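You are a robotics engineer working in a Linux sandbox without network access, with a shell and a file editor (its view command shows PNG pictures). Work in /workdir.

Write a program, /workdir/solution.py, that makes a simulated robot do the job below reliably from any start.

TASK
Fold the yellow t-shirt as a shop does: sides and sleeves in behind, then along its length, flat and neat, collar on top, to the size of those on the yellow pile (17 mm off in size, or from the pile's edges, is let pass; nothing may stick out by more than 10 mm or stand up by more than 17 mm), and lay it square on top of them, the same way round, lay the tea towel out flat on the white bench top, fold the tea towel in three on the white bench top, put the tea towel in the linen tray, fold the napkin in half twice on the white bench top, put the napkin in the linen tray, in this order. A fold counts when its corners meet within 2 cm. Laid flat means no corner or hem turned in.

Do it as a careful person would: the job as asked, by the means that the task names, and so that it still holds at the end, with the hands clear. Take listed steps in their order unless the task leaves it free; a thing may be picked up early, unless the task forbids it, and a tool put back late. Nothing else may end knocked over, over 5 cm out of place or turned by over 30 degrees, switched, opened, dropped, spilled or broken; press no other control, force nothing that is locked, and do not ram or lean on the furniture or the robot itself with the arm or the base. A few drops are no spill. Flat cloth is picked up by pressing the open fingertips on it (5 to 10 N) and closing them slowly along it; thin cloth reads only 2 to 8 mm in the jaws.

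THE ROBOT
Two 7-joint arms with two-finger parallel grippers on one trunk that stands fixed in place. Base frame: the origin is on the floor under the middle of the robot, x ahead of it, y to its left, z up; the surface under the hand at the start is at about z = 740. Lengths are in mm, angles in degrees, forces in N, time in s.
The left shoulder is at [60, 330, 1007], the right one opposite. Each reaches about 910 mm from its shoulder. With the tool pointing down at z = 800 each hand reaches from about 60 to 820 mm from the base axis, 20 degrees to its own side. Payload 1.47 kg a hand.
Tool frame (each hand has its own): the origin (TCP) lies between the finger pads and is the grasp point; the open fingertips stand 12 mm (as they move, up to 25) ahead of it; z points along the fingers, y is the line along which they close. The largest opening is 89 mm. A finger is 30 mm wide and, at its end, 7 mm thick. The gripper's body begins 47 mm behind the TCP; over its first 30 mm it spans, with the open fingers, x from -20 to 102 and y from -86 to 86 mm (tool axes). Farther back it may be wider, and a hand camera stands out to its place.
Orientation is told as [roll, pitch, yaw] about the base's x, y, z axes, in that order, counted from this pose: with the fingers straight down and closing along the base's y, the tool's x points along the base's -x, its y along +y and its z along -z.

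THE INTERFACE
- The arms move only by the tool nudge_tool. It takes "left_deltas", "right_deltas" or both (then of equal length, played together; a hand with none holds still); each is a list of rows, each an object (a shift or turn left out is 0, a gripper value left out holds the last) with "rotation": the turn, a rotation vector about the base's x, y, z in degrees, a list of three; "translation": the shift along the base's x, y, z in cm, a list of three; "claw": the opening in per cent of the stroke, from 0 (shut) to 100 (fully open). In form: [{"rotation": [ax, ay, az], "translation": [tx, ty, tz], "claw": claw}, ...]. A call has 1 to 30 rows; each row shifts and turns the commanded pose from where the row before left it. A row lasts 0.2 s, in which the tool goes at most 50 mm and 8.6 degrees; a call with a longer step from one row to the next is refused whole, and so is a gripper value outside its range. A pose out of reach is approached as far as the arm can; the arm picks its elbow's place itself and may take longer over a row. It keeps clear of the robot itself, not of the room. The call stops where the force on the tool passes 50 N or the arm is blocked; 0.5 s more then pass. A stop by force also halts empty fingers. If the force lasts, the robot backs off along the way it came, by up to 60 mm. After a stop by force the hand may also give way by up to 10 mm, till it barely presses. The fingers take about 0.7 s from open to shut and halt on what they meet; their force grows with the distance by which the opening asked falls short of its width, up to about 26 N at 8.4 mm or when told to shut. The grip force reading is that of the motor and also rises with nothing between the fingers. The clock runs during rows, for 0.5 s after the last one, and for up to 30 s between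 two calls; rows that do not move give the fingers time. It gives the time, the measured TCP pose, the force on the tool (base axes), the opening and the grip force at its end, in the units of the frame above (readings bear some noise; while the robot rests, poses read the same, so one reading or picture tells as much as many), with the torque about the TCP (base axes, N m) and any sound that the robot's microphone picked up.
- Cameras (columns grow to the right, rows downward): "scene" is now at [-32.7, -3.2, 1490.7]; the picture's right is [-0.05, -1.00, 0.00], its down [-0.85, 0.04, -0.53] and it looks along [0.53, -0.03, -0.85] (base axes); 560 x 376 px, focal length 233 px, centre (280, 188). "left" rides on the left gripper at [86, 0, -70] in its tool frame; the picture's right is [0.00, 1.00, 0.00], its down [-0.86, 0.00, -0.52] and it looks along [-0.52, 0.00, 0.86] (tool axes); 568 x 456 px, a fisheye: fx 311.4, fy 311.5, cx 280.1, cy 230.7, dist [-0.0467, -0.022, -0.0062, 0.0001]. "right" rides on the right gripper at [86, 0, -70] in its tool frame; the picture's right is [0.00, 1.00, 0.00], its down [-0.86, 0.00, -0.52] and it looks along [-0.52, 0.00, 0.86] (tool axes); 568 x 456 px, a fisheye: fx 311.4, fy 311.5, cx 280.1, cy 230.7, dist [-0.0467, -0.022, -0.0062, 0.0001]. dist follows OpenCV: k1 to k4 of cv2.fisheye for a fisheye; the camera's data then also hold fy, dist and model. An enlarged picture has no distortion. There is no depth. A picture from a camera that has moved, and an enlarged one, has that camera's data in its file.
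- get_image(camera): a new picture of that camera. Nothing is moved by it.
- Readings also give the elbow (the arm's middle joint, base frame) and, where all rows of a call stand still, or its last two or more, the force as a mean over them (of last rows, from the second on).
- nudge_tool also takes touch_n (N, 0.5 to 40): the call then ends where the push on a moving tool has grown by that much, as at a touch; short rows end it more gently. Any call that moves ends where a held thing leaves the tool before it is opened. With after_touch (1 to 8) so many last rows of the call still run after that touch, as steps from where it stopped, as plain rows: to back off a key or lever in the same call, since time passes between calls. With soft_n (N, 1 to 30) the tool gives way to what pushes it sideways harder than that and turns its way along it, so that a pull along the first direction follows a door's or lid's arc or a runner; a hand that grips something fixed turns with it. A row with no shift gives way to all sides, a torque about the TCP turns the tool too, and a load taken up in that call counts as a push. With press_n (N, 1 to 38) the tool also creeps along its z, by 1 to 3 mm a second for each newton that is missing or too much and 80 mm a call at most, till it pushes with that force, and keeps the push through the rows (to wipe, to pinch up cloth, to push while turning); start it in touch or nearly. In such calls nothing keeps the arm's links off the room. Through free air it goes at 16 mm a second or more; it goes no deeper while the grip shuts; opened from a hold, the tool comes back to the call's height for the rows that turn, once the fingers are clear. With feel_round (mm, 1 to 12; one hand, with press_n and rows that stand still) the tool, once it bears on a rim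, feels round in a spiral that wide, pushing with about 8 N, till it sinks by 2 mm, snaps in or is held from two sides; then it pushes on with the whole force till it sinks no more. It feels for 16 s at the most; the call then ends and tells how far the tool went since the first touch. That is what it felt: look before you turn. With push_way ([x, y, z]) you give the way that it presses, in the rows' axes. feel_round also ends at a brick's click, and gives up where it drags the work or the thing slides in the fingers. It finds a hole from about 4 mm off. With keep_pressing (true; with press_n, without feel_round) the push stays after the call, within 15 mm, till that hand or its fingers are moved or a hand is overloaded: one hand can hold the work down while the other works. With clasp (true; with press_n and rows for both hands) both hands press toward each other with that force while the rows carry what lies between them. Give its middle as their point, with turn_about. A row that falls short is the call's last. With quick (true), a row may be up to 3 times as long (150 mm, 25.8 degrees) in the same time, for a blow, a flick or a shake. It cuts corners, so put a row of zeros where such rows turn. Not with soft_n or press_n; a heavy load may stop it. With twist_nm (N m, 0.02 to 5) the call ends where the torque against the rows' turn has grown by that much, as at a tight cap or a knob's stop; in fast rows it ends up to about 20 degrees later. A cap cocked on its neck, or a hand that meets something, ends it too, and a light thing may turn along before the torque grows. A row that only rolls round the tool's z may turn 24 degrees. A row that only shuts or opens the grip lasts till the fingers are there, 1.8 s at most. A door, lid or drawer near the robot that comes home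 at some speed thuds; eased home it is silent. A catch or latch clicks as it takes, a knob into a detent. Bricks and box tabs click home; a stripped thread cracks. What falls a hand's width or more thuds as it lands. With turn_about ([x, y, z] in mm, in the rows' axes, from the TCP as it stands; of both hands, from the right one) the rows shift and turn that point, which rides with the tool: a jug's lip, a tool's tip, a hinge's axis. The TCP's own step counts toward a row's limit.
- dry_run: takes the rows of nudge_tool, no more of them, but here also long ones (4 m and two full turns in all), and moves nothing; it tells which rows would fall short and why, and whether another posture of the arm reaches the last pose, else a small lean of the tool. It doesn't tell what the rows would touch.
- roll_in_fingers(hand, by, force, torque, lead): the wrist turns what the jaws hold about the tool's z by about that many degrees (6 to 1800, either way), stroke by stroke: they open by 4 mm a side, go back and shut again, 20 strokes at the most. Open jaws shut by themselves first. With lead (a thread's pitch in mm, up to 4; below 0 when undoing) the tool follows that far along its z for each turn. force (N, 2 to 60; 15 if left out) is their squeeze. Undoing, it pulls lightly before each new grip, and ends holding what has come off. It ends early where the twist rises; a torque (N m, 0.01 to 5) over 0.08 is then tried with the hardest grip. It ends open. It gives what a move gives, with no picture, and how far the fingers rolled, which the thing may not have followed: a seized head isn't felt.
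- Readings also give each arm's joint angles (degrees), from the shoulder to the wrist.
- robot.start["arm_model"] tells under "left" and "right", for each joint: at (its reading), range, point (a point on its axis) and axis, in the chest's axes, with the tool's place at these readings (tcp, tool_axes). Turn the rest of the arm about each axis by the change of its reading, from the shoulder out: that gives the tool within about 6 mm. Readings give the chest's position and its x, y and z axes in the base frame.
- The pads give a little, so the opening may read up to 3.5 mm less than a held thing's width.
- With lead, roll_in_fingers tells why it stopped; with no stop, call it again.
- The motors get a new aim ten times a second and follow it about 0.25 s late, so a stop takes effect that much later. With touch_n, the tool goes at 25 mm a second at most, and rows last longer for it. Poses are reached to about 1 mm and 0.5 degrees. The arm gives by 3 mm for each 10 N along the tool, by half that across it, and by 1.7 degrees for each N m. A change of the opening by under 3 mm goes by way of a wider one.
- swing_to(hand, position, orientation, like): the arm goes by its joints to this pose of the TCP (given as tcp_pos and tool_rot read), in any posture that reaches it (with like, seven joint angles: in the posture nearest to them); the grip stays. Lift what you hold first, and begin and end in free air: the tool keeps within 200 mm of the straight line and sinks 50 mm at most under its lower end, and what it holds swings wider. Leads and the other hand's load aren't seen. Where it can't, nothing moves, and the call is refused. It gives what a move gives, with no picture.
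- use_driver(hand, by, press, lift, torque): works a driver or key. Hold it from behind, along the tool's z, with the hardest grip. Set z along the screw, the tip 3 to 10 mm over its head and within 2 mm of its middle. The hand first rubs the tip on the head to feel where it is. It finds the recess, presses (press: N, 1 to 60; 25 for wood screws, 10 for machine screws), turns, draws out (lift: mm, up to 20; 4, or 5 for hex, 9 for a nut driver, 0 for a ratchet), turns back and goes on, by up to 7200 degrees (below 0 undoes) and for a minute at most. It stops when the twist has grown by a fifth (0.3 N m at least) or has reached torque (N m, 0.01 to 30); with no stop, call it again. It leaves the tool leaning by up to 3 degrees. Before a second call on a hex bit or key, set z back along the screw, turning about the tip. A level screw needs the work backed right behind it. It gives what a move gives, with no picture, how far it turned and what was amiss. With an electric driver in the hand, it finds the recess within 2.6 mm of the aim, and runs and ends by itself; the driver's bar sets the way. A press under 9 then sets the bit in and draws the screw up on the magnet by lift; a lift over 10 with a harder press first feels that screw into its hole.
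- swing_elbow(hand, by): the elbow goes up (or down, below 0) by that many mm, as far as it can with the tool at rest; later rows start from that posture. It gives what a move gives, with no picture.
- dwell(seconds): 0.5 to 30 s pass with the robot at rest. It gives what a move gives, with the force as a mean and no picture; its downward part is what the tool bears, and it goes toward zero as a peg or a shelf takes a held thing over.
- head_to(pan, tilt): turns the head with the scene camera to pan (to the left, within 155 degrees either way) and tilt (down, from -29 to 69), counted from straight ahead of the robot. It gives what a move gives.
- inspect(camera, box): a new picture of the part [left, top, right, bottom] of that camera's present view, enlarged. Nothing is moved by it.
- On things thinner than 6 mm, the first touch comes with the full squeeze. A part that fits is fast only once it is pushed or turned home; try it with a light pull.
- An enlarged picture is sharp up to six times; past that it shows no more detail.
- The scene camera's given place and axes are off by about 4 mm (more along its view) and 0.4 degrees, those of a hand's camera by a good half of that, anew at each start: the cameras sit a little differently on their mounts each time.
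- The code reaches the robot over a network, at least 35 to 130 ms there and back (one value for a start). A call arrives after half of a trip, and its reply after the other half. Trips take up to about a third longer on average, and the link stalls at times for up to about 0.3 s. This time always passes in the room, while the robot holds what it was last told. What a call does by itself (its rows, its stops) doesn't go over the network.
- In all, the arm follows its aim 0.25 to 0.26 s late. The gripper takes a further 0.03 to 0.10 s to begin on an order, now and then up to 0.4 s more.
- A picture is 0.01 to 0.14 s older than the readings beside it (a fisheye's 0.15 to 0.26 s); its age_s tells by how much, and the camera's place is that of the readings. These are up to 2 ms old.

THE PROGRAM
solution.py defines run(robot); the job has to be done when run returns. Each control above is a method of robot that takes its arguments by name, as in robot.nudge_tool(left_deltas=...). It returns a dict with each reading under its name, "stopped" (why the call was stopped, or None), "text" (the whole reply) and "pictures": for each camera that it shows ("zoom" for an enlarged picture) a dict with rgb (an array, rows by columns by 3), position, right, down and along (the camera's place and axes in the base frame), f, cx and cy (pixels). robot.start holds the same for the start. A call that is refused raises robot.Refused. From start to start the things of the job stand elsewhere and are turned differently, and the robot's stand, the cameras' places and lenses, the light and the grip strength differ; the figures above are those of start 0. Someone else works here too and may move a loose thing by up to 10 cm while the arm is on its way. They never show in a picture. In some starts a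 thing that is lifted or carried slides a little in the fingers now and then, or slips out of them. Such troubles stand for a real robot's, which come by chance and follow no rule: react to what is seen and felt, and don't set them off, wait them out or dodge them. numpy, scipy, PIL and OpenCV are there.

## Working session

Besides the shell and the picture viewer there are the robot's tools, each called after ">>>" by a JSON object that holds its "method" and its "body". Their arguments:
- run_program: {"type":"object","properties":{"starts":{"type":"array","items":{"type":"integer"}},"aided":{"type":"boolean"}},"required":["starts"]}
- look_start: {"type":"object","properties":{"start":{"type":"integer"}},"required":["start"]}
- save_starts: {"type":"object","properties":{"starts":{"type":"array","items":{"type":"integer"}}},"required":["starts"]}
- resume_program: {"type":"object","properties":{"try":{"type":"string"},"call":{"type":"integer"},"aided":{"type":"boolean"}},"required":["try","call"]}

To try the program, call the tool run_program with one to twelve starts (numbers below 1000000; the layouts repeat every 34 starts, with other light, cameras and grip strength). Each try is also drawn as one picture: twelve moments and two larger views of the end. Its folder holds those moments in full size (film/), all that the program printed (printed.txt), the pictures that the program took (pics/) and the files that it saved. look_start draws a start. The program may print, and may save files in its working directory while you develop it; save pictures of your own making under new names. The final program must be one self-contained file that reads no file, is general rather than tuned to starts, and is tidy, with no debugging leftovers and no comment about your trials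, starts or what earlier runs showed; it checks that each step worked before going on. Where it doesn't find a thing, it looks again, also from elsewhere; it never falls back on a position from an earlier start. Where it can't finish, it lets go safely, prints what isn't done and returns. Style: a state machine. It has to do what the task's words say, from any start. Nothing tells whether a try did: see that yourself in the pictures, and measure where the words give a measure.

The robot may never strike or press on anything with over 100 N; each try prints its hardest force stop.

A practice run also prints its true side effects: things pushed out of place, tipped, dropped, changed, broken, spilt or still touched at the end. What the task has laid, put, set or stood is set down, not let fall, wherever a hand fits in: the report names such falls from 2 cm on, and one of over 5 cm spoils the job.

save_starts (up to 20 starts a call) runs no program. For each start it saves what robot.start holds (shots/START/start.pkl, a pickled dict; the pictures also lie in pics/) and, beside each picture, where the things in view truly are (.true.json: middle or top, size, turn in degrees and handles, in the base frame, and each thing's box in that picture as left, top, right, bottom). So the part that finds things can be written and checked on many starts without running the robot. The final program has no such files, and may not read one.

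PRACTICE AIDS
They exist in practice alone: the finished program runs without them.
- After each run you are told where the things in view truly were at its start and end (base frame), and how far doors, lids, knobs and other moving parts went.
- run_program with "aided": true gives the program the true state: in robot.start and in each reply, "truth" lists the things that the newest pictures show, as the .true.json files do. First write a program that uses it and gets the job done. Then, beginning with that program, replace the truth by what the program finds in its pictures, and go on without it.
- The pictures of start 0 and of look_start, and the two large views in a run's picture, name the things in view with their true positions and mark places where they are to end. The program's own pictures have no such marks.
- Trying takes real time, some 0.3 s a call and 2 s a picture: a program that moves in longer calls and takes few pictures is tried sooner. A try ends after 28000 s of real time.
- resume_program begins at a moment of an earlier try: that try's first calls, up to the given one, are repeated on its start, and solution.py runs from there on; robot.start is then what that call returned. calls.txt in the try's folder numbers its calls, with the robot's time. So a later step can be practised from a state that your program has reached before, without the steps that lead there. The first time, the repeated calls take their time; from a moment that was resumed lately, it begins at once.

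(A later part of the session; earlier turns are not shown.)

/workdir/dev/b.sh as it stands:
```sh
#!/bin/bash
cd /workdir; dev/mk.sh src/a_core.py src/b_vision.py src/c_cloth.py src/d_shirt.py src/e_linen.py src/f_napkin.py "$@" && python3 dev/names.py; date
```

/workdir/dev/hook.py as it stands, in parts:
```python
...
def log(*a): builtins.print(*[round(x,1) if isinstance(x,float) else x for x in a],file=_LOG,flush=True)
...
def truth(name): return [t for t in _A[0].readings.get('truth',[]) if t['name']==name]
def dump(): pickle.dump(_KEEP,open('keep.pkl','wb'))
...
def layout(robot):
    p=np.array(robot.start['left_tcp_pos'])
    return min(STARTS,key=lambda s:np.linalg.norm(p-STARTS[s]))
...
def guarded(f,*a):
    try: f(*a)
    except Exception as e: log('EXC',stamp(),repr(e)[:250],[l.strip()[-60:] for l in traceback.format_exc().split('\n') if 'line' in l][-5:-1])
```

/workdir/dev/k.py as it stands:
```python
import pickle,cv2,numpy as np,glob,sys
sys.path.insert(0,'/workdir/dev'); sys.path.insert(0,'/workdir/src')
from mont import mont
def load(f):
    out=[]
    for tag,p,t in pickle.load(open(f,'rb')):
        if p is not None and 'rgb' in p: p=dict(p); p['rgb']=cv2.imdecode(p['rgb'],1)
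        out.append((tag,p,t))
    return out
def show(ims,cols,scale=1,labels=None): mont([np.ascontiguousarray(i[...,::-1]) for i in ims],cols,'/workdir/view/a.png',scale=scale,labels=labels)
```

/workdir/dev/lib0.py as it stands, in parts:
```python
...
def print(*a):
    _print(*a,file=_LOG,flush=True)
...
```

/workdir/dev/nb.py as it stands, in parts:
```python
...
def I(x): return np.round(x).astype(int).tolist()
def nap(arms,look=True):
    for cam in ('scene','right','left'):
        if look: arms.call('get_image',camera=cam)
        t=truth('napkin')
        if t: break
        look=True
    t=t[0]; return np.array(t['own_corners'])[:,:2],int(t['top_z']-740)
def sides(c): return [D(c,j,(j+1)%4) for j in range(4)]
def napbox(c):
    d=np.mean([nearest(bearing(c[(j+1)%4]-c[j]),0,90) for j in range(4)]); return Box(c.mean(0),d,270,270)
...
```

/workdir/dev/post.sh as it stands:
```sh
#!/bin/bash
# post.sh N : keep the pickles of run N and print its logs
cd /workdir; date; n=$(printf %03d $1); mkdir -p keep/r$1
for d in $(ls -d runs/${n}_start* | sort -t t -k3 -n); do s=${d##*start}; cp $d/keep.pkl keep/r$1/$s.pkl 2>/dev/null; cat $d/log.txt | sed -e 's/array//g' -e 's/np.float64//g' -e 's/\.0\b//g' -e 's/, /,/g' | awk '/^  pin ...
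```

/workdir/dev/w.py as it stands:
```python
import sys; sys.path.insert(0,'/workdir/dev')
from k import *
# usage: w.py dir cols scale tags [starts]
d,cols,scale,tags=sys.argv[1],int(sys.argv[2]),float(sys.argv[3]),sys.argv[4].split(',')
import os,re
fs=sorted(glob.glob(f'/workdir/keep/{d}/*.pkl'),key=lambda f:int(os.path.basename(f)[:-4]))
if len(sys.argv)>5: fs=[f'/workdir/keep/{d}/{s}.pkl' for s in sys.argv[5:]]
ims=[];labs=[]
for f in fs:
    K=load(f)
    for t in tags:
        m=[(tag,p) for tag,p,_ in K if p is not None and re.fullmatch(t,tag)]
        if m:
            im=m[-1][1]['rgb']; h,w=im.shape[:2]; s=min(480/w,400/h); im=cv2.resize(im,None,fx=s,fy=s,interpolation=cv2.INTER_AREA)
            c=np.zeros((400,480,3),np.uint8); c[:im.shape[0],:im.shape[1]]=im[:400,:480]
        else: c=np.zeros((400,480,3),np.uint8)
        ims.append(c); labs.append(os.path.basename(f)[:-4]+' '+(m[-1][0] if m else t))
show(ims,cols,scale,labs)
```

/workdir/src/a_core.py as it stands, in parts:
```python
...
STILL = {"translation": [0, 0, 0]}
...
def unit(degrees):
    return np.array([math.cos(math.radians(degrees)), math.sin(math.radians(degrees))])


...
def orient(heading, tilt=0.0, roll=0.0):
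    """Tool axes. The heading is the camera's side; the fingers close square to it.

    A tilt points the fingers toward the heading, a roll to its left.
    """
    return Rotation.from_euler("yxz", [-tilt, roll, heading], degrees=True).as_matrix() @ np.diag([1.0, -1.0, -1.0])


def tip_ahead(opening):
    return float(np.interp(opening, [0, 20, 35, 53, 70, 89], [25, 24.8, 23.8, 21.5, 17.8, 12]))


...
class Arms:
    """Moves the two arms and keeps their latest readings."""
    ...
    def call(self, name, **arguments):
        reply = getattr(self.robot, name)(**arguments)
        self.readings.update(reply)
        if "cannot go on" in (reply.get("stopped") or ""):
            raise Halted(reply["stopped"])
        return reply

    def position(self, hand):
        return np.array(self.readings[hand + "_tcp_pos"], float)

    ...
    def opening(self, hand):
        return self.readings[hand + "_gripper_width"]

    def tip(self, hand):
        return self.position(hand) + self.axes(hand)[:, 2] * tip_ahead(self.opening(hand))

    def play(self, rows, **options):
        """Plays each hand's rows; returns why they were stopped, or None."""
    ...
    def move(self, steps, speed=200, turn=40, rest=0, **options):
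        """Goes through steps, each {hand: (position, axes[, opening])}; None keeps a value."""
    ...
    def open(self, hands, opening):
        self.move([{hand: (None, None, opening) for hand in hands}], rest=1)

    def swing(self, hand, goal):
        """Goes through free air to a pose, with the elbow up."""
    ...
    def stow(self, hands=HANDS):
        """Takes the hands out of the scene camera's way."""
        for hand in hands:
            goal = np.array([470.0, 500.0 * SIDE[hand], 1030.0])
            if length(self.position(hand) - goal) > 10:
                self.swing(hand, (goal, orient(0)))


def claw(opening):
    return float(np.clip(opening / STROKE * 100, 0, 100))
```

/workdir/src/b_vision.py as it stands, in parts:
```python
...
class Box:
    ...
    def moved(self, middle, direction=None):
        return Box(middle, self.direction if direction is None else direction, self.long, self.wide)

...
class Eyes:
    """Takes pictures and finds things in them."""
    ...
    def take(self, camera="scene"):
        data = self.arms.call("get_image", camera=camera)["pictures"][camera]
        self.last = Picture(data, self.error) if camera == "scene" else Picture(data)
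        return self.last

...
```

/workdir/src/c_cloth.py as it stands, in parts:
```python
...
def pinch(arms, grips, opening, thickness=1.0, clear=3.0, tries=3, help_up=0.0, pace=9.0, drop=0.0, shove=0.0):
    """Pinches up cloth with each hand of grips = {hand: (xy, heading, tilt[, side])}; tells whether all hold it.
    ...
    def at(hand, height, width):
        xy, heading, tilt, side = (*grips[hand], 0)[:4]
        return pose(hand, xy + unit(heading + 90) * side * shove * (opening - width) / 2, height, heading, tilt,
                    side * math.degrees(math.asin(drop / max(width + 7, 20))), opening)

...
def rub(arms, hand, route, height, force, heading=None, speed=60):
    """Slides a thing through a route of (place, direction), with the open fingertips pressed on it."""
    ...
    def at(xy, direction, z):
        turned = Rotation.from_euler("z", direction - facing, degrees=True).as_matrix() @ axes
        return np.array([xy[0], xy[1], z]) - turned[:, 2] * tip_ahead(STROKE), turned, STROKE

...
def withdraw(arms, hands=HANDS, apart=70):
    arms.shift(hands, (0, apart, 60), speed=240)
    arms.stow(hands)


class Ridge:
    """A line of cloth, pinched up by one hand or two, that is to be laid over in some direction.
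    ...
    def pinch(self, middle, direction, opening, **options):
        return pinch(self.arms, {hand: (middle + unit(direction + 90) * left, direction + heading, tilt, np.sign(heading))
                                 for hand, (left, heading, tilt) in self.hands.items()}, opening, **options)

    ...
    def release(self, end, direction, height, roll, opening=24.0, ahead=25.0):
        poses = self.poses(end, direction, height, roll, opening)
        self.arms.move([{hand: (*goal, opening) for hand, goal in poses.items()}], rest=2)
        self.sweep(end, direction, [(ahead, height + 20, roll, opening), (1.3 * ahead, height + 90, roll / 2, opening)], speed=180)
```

```bash
cd /workdir; dev/post.sh 30 | sed -e 's/\[[0-9]*\/[0-9]*\] //' | cut -c1-170; python3 dev/w.py r30 6 0.55 'half:sz,quart:sz,tray:sz'
```

```text
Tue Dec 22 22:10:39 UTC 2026

L 0  p(l4.2 ) p(l0 r0) p(l0 r0) p(l0.2 r2.2)
 half failed

L 2 q_tilts=(-22,-22) q_insets=(25,27) c_in=18 c_op=34 p(l5.4 ) p(l0 r0.2) p(l0 r0) p(l2 r0.2)
 half failed

L 3 q_tilts=(-42,0) q_insets=(24,19) c_shove=0 p(l5.2 ) p(l0 r0.2) p(l2.1 r1.7)
 half (396,20) -0.4deg 272x86 [[-132,-39],[134,-35],[131,-51],[-134,-40]] top 12 p(l2.1 ) p(r2 )
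 quart (411,14) 17.8deg 93x79 SPREAD 27 [[2,0],[9,7],[-17,16],[-5,6]] top 39 p(l2.1 )
 tray (535,18) -1.1deg 95x79 SPREAD 39 [[26,-14],[12,5],[1,9],[3,16]] top 26

L 5 q_lift=15 c_in=32 c_op=48 p(l4.8 ) p(l0 r0.4) p(l0 r0.2) p(l0.1 r0)
 half failed

L 8 q_tilts=(-22,-22) q_insets=(25,27) q_lift=42 c_roll=10 p(l5.1 ) p(l0.3 r0) p(l2 r1.7)
 half (398,22) -1.2deg 267x87 [[-131,-46],[134,-37],[132,-49],[-134,-34]] top 13 p(l2.5 ) p(r2.6 )
 quart (422,-2) 6.6deg 89x77 SPREAD 43 [[-5,15],[26,27],[-14,10],[-11,33]] top 43 p(l1.9 )
 tray (557,-10) 17.3deg 67x75 SPREAD 29 [[-3,8],[-2,36],[-17,11],[-8,29]] top 44

L 10 q_tilts=(-42,0) q_insets=(24,19) q_lift=42 c_in=32 c_op=48 c_shove=0 p(l3.9 ) p(l0 r0) p(l0 r0.1) p(l0 r0)
 half failed

L 11 q_op=42 c_drop=4.5 p(l3.9 )
 slid 70 [270,270,270,270]
EXC Refused('it found no way there; nothing moved') ['File "solution.py",line 172,in swing','File "solution.py",line 1051,in _logged','File "solution.py",line 110,in call

L 12 q_tilts=(-22,-22) q_insets=(25,27) q_op=42 c_drag=60 p(l4.7 ) p(l0.1 r0) p(l1.9 r0) p(r0 )
 half failed

L 15 q_tilts=(-42,0) q_insets=(24,19) q_op=70 c_in=18 c_op=34 c_drop=4.5 p(l4 )
 slid 20 [271,270,264,269]
EXC Refused('it found no way there; nothing moved') ['File "solution.py",line 172,in swing','File "solution.py",line 1051,in _logged','File "solution.py",line 110,in call

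L 17 q_drag=85 c_drop=1.5 p(l3.9 ) p(l0 r0.1) p(l0.1 r0)
  STOP nap nudge_tool stopped in row 14 (left hand): the held thing left the tool; the commanded pose is now the measured one p(l1.2 r0)
 half failed

L 26 q_tilts=(-22,-22) q_insets=(25,27) q_roll=25 c_in=32 c_op=48 c_drop=4.5 p(l3.9 )
 slid 30 [271,270,270,270]
EXC Refused('it found no way there; nothing moved') ['File "solution.py",line 172,in swing','File "solution.py",line 1051,in _logged','File "solution.py",line 110,in call

L 29 q_tilts=(-42,0) q_insets=(24,19) q_op=42 q_lift=20 c_roll=45 p(l4.8 ) p(l0 r0) p(l2.1 r1.8)
 half (399,23) 0.9deg 266x82 [[-134,-39],[129,-48],[136,-35],[-132,-34]] top 8 p(l2.2 ) p(r2 )
 quart (401,11) 12.3deg 95x79 SPREAD 104 [[-3,3],[85,51],[12,12],[-19,40]] top 36 p(l1.9 )
 tray (529,8) 1.9deg 91x84 SPREAD 79 [[12,-2],[62,53],[-11,23],[-4,60]] top 38
```

View /workdir/view/a.png

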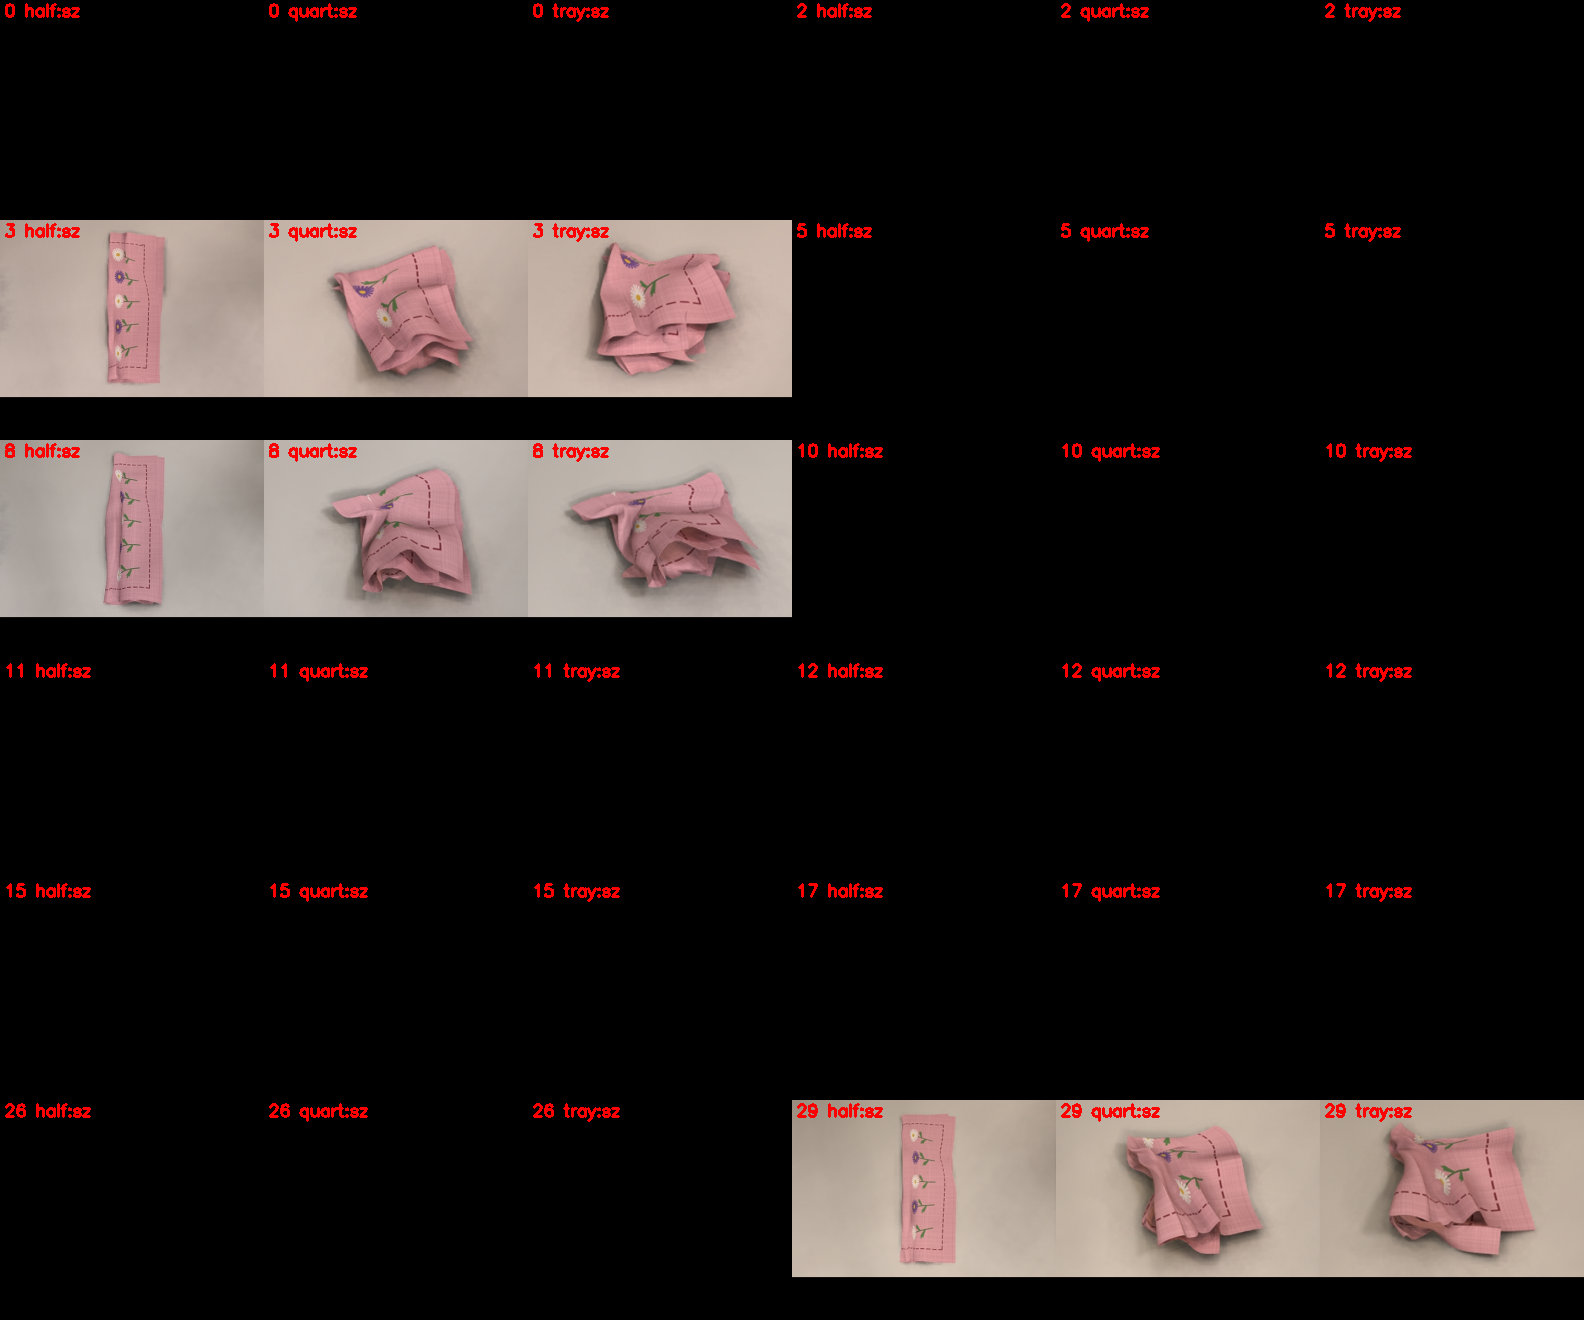

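View /workdir/runs/030_start3/film.png

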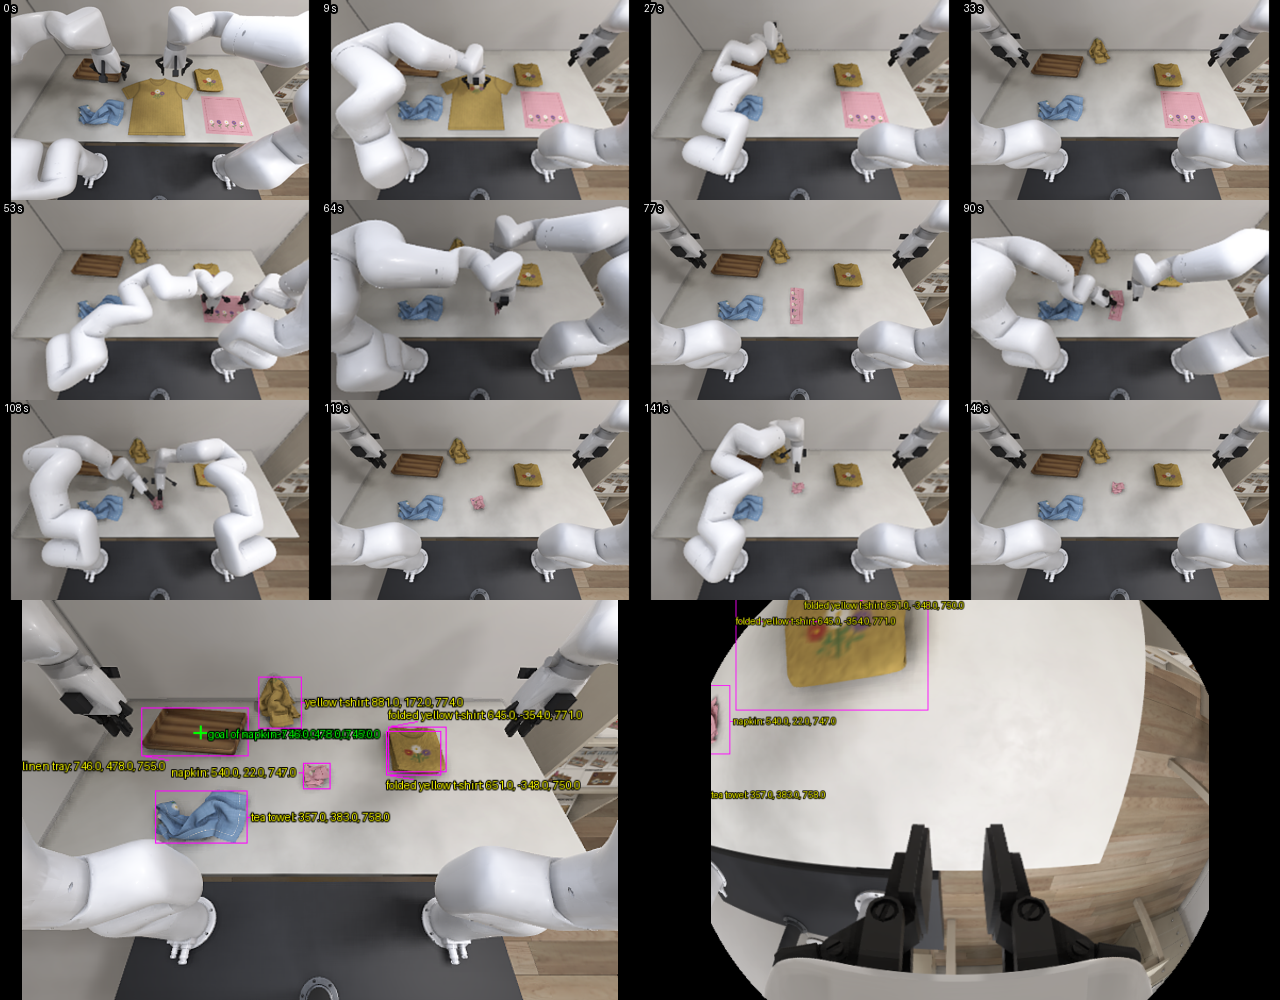

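```bash
cd /workdir
ls -la dev/e1[0-9].py; grep -n "def pinch" -A22 dev/lib2.py | head -60; grep -n "pinch" dev/e15.py dev/e13.py | cut -c1-220 | head -20
```

```text
-rw-r--r-- 1 agent agent 2395 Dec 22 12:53 dev/e10.py
-rw-r--r-- 1 agent agent 3058 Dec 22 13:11 dev/e11.py
-rw-r--r-- 1 agent agent 1893 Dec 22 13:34 dev/e12.py
-rw-r--r-- 1 agent agent 2102 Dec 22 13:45 dev/e13.py
-rw-r--r-- 1 agent agent 8202 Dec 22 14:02 dev/e14.py
-rw-r--r-- 1 agent agent 7412 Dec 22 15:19 dev/e15.py
22:    def pinch(s,m,phi,op,thick=1,force=7,step=10,clear=3,swing=True,hover=70):
23-        b=s.b; pct=op/.89
24-        if swing:
25-            for h,(p,R) in s.at(m,phi,hover,0,op).items(): go(b,h,p,R)
26-        else: b.move(**{h:(p,R,pct) for h,(p,R) in s.at(m,phi,hover,0,op).items()},speed=240)
27-        b.move(**{h:(p,R,pct) for h,(p,R) in s.at(m,phi,thick+clear,0,op).items()},speed=130,hold=2)
28-        n=max(1,round((op-4)/step))
29-        rows=[Z0]*(6+clear//3)+[{'claw':float(v)/.89,'translation':[0,0,-.01]} for v in np.linspace(op,5+thick*.6,n+1)[1:]]+[{'translation':[0,0,-.01]}]
30-        b.call('nudge_tool',**{h+'_deltas':rows for h in s.hands},press_n=force)
31-        r=b.call('nudge_tool',**{h+'_deltas':[Z0,{'claw':0},Z0] for h in s.hands},press_n=2.5)
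32-        print('pinch',round(b.r['clock']),[(h[0],b.r[h+'_gripper_width'],b.r[h+'_gripper_force'],round(b.pos(h)[2]-p[2],1)) for h,(p,R) in s.at(m,phi,0).items()],r['stopped'])
33-    def widths(s): return [s.b.r[h+'_gripper_width'] for h in s.hands]
34-    def release(s,m,phi,z,roll,op=24,back=25):
35-        b=s.b
36-        b.move(**{h:(p,R,op/.89) for h,(p,R) in s.at(m,phi,z,roll,op).items()},hold=2)
37-        s.path([(np.array(m)+dirv(phi)*back,phi,z+20,roll,op),(np.array(m)+dirv(phi)*back*1.3,phi,z+90,roll/2,op)],speed=180)
38-def frame(c):
39-    return c.mean(0),ang(c[3]-c[0]+c[2]-c[1])
40-def stow(b,hands=HANDS):
41-    for h in hands: go(b,h,[470,SIDE[h]*500,1030],tool(180))
dev/e15.py:3:    pinch(b,{'right':((c[0]+20,c[1]),tool(180))},40,step=30)
```

```bash
cd /workdir; sed -n 1,200p dev/e15.py | cut -c1-240 | grep -n -i -A22 "def napkin" | head -50; grep -n -i "nap" dev/e14.py | cut -c1-200 | head; ls keep; ls runs | cut -c1-3 | uniq | tr '\n' ' '; for d in runs/019_start*; do grep -h -i -E "pinch|slid|half" $d/log.txt $d/printed.txt 2>/dev/null | cut -c1-140 | tail -6; echo; done | head -60
```

```text
58:def napkin(b,V):
59-    b.pic(); m,a=frame(np.array(b.truth('napkin')[0]['own_corners'])[:,:2]); x0=b.truth('white bench top')[0]['top'][0]-370
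60-    h='right'; go(b,h,*pose(h,m,70,a-90,0,0,89)); b.move(right=(*pose(h,m,8,a-90,0,0,89),100),hold=2)
61-    b.move(right=(b.pos(h)-[0,0,25],),touch_n=2); z=b.pos(h)[2]
62-    b.move(right=[([x0+170,m[1]+40,z],orient(-90)),([x0+170,-150,z],),([x0+225,-10,z],)],speed=60,turn=15,press_n=2); b.move(right=(b.pos(h)+[0,0,90],)); stow(b,[h])
63-    m,a=frame(look(b,'napkin','slid',zoom=False)); phi=a+90; d=dirv(phi); r=V['nroll']; op=V['nop']
64-    o=135-V['ninset']; g=Ridge(b,{'left':(o,-90,0),'right':(-o,-90,0)})
65-    if not ridge_grab(g,m,phi,op,keep=70): return
66-    L=138-op/2
67-    g.path([(m,phi,50),(m-d*30,phi,L+25)],speed=130); q=m+d*95
68-    laydown(g,q,phi,L,r,drag=25); g.release(q,phi,3,r); part(b)
69-    c=look(b,'napkin','fold1'); print('   gaps',dist(c,0,1),dist(c,2,3))
70-    a=ang(c[3]+c[2]-c[0]-c[1]); m=c.mean(0)+dirv(a+90)*V['mid']; phi=a+180; d=dirv(phi); op=V['nop2']; o=V['two']
71-    g=Ridge(b,{'left':(-o,-90,-18),'right':(o,90,-18)} if o else {'left':(0,-90,0)})
72-    if not ridge_grab(g,m,phi,op,thick=2,clear=8,keep=70,force=V['f2']): return
73-    L=138-op/2; q=m+d*80
74-    g.path([(m,phi,50),(m-d*50,phi,L+25)],speed=130)
75-    laydown(g,q,phi,L,r,zend=5); g.release(q,phi,4,r); part(b,list(g.hands))
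76-    c=look(b,'napkin','fold2',120,140); print('   spread',spread(c))
77-    k=c.mean(0); inw=a+135; g=Ridge(b,{'left':(0,90,0)}); psi=inw+180; m=k+dirv(inw)*V['nd']
78-    if not ridge_grab(g,m,psi,V['nop3'],thick=3,clear=10): return
79-    tc,ty=tray_pose(b); out=ang(tc-[60,330]); p2=out+(ty+45-out+45)%90-45; v=dirv(p2); L=165; q=tc+v*72; psi=wrap(psi); u=dirv(psi)
80-    g.path([(m-u*20,psi,70),(m-u*70,psi,L+40),([480,200],(psi+p2)/2,L+80)],speed=170)
1:def napkin(b,V):
2:    m,a=frame(np.array(b.truth('napkin')[0]['own_corners'])[:,:2]); by=b.truth('white bench top')[0]['top'][1]
5:    m,a=frame(look(b,'napkin','slid',zoom=False)); phi=a+90; d=dirv(phi); r=V['roll']; op=V['op']
7:    m,a=frame(look(b,'napkin','seed1'))
14:    c=look(b,'napkin','fold1'); print('   gaps',dist(c,0,1),dist(c,2,3))
18:        c=look(b,'napkin','seed2'); m=c.mean(0)+dirv(a+90)*63
31:    b.pic('left'); c=np.array(b.truth('napkin')[0]['own_corners']); print(' # fold2',c.astype(int).tolist(),'spread',spread(c[:,:2]))
36:    c=look(b,'napkin','carried',120,140); print('   spread',spread(c))
106:    f,V=(napkin,dict(N,**NV[L])) if L in NV else (towel,dict(T,**TV[L]))
014_start62
014_start63
017_start12
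017_start28
017_start7
r18
r19
r21
r23
r24
r25
r26
r28
r29
r30
s20
src_r29
003 004 005 006 007 008 009 010 011 012 013 014 015 016 017 018 019 020 021 022 023 024 025 026 027 028 029 030 [15.9 real 115] pinched stop=None
 # slid 188 [[299, 113, 740], [296, -155, 740], [551, -143, 740], [560, 49, 740]] top 22 open 0.86

[16.9 real 118] pinched stop=None
 # slid 196 [[282, 115, 740], [287, -155, 740], [557, -150, 740], [551, 120, 740]] top 0 open 1.0

[15.9 real 128] pinched stop=None
 # slid 200 [[290, 117, 740], [288, -153, 740], [557, -145, 740], [559, 107, 740]] top 0 open 1.0

[15.7 real 126] pinched stop=None
 # slid 207 [[281, 117, 740], [287, -153, 740], [556, -146, 740], [550, 123, 740]] top 0 open 1.0

[17.0 real 152] pinched stop=None
 # slid 204 [[282, 123, 740], [286, -147, 740], [556, -143, 740], [552, 127, 740]] top 0 open 1.0

[16.2 real 165] pinched stop=None
 # slid 188 [[288, 128, 740], [279, -142, 740], [548, -151, 740], [558, 119, 740]] top 0 open 1.0

[17.5 real 139] pinched stop=None
 # slid 197 [[271, 100, 740], [299, -166, 740], [566, -139, 740], [539, 130, 740]] top 0 open 1.0

[16.3 real 149] pinched stop=None
 # slid 185 [[281, 113, 740], [292, -157, 740], [562, -145, 740], [550, 124, 740]] top 0 open 1.0

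[16.9 real 164] pinched stop=None
 # slid 188 [[280, 117, 740], [288, -152, 740], [555, -145, 740], [550, 121, 740]] top 0 open 1.0

[17.2 real 137] pinched stop=None
 # slid 198 [[282, 121, 740], [287, -149, 740], [555, -145, 740], [551, 124, 740]] top 0 open 1.0

[17.2 real 159] pinched stop=None
 # slid 194 [[283, 124, 740], [283, -146, 740], [553, -145, 740], [553, 124, 740]] top 0 open 1.0

[15.8 real 137] pinched stop=None
 # slid 190 [[291, 127, 740], [285, -143, 740], [554, -148, 740], [560, 121, 740]] top 0 open 1.0
```

```bash
cd /workdir; python3 - <<'E'
import pickle,numpy as np
T=pickle.load(open('dev/truth34.pkl','rb'))
print([(L,*[int(v) for v in T[L]['white bench top']['top'][:2]],int(T[L]['napkin']['centre'][1])) for L in range(34)])
E
```

```text
[(0, 565, 120, -344), (1, 565, -30, -475), (2, 565, 70, -372), (3, 565, 20, -411), (4, 615, -30, -451), (5, 565, 20, -413), (6, 615, -30, -462), (7, 565, 70, -361), (8, 565, 20, -408), (9, 565, 70, -375), (10, 565, 70, -362), (11, 565, -30, -473), (12, 565, 70, -383), (13, 615, -30, -479), (14, 615, -30, -478), (15, 565, 20, -421), (16, 565, -80, -493), (17, 565, 20, -412), (18, 565, 70, -359), (19, 565, -80, -500), (20, 615, 20, -398), (21, 565, 20, -412), (22, 565, -80, -545), (23, 565, 70, -362), (24, 565, 20, -420), (25, 565, -80, -492), (26, 615, 20, -415), (27, 615, -80, -523), (28, 565, 70, -380), (29, 565, 70, -369), (30, 565, -30, -484), (31, 665, 70, -366), (32, 615, 70, -372), (33, 565, -30, -459)]
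```

```bash
cd /workdir; cat > dev/e4.py <<'E'
MODE={2:'A',10:'A',23:'A',9:'B',12:'B',28:'B',18:'C',7:'C',29:'C',3:'D',5:'D',17:'D'}
def job(arms,L):
    m=MODE[L]; eyes=Eyes(arms); arms.call('head_to',pan=-20,tilt=58); arms.call('get_image',camera='scene'); front=195; arms.stow()
    if m=='D':
        c=truth('yellow t-shirt')[0]['centre']
        pinch(arms,{'left':(np.array([c[0]+20,c[1]]),0,0)},40,thickness=3)
        arms.move([{'left':([c[0],c[1],1100],)},{'left':([780,c[1]+130,1080],orient(0,40))},{'left':([900,c[1]+160,850],)}],speed=240); arms.open(['left'],60)
        arms.move([{'left':([640,400,1000],orient(0))}],speed=240)
    c,_=nap(arms); b=napbox(c); goal=b.moved((345,-270),0)
    route={'A':[b,goal],'D':[b,b.moved((350,b.middle[1]+30),0),b.moved((350,-140),0),b.moved((400,-50),0)]}.get(m,[b,b.moved((345,-540),0),goal])
    rub(arms,'right',[(s.at(0,45 if m in 'BC' else 70),s.direction) for s in route],0,2.0,heading=-90)
    c,t0=nap(arms); b=napbox(c); arms.stow(['right'])
    r=Ridge(arms,left=(113,-90,0),right=(-113,-90,0)); d=b.direction+(90 if m in 'AC' else 0)
    r.pinch(b.middle,d,72,tries=1); TAG[0]='p'; c2,t=nap(arms); log(' MODE',m,'pre',sides(c),t0,'post',sides(c2),t)
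    r.release(b.middle,d,4,0,ahead=0); withdraw(arms)
    if m=='D': return
    c,_=nap(arms); b=napbox(c); k=int(np.argmin(c.sum(1))); over={2:20,10:30,23:40,9:25,12:35,28:45,18:20,7:30,29:40}[L]; roll={2:70,10:70,23:80,9:55,12:55,28:70,18:45,7:80,29:60}[L]
    spot=c[k]+unit(b.direction+45)*85; end=np.array([front-over,-585])+unit(10)*85
    mid=np.array([spot[0]+30,-540])
    rub(arms,'right',[(spot,b.direction),(mid,-35),(end,-35)],0,2.0,heading=-45)
    c,_=nap(arms); z=truth('napkin')[0]['own_corners'][k][2]; log(' corner',I(c[k]),z)
    ax=orient(-90,0,roll); at=lambda back,op:(np.array([front-7-back,c[k][1],739])-ax[:,2]*tip_ahead(10),ax,op)
    arms.open(['right'],45); p=at(50,45); arms.swing('right',(p[0]+[0,0,120],ax)); log(' j',arms.readings['right_joint angles'])
    arms.move([{'right':p}],rest=1); TAG[0]='pre'; eyes.take('right'); arms.move([{'right':at(0,45)}],touch_n=4); log(' tip',I(arms.tip('right'))); TAG[0]='in'; eyes.take('right')
    arms.play({'right':[{"claw":claw(w),"translation":[0,0,0.001]} for w in (35,25,15,8)]+[{"claw":0},STILL]}); log(' w',arms.opening('right'),arms.readings['right_ft_force'])
    arms.move([{'right':(arms.position('right')+[30,0,90],)},{'right':([330,-520,1010],orient(-90,0,20))}]); TAG[0]='up'; eyes.take('right'); eyes.take(); log(' up',arms.opening('right'),nap(arms,False)[1])
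def run(robot):
    L=layout(robot); log('L',L); guarded(job,Arms(robot),L); dump()
E
dev/b.sh dev/hook.py dev/nb.py dev/e4.py
```

```text
built
undefined fetch_napkin in prepare
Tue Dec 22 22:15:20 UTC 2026
```

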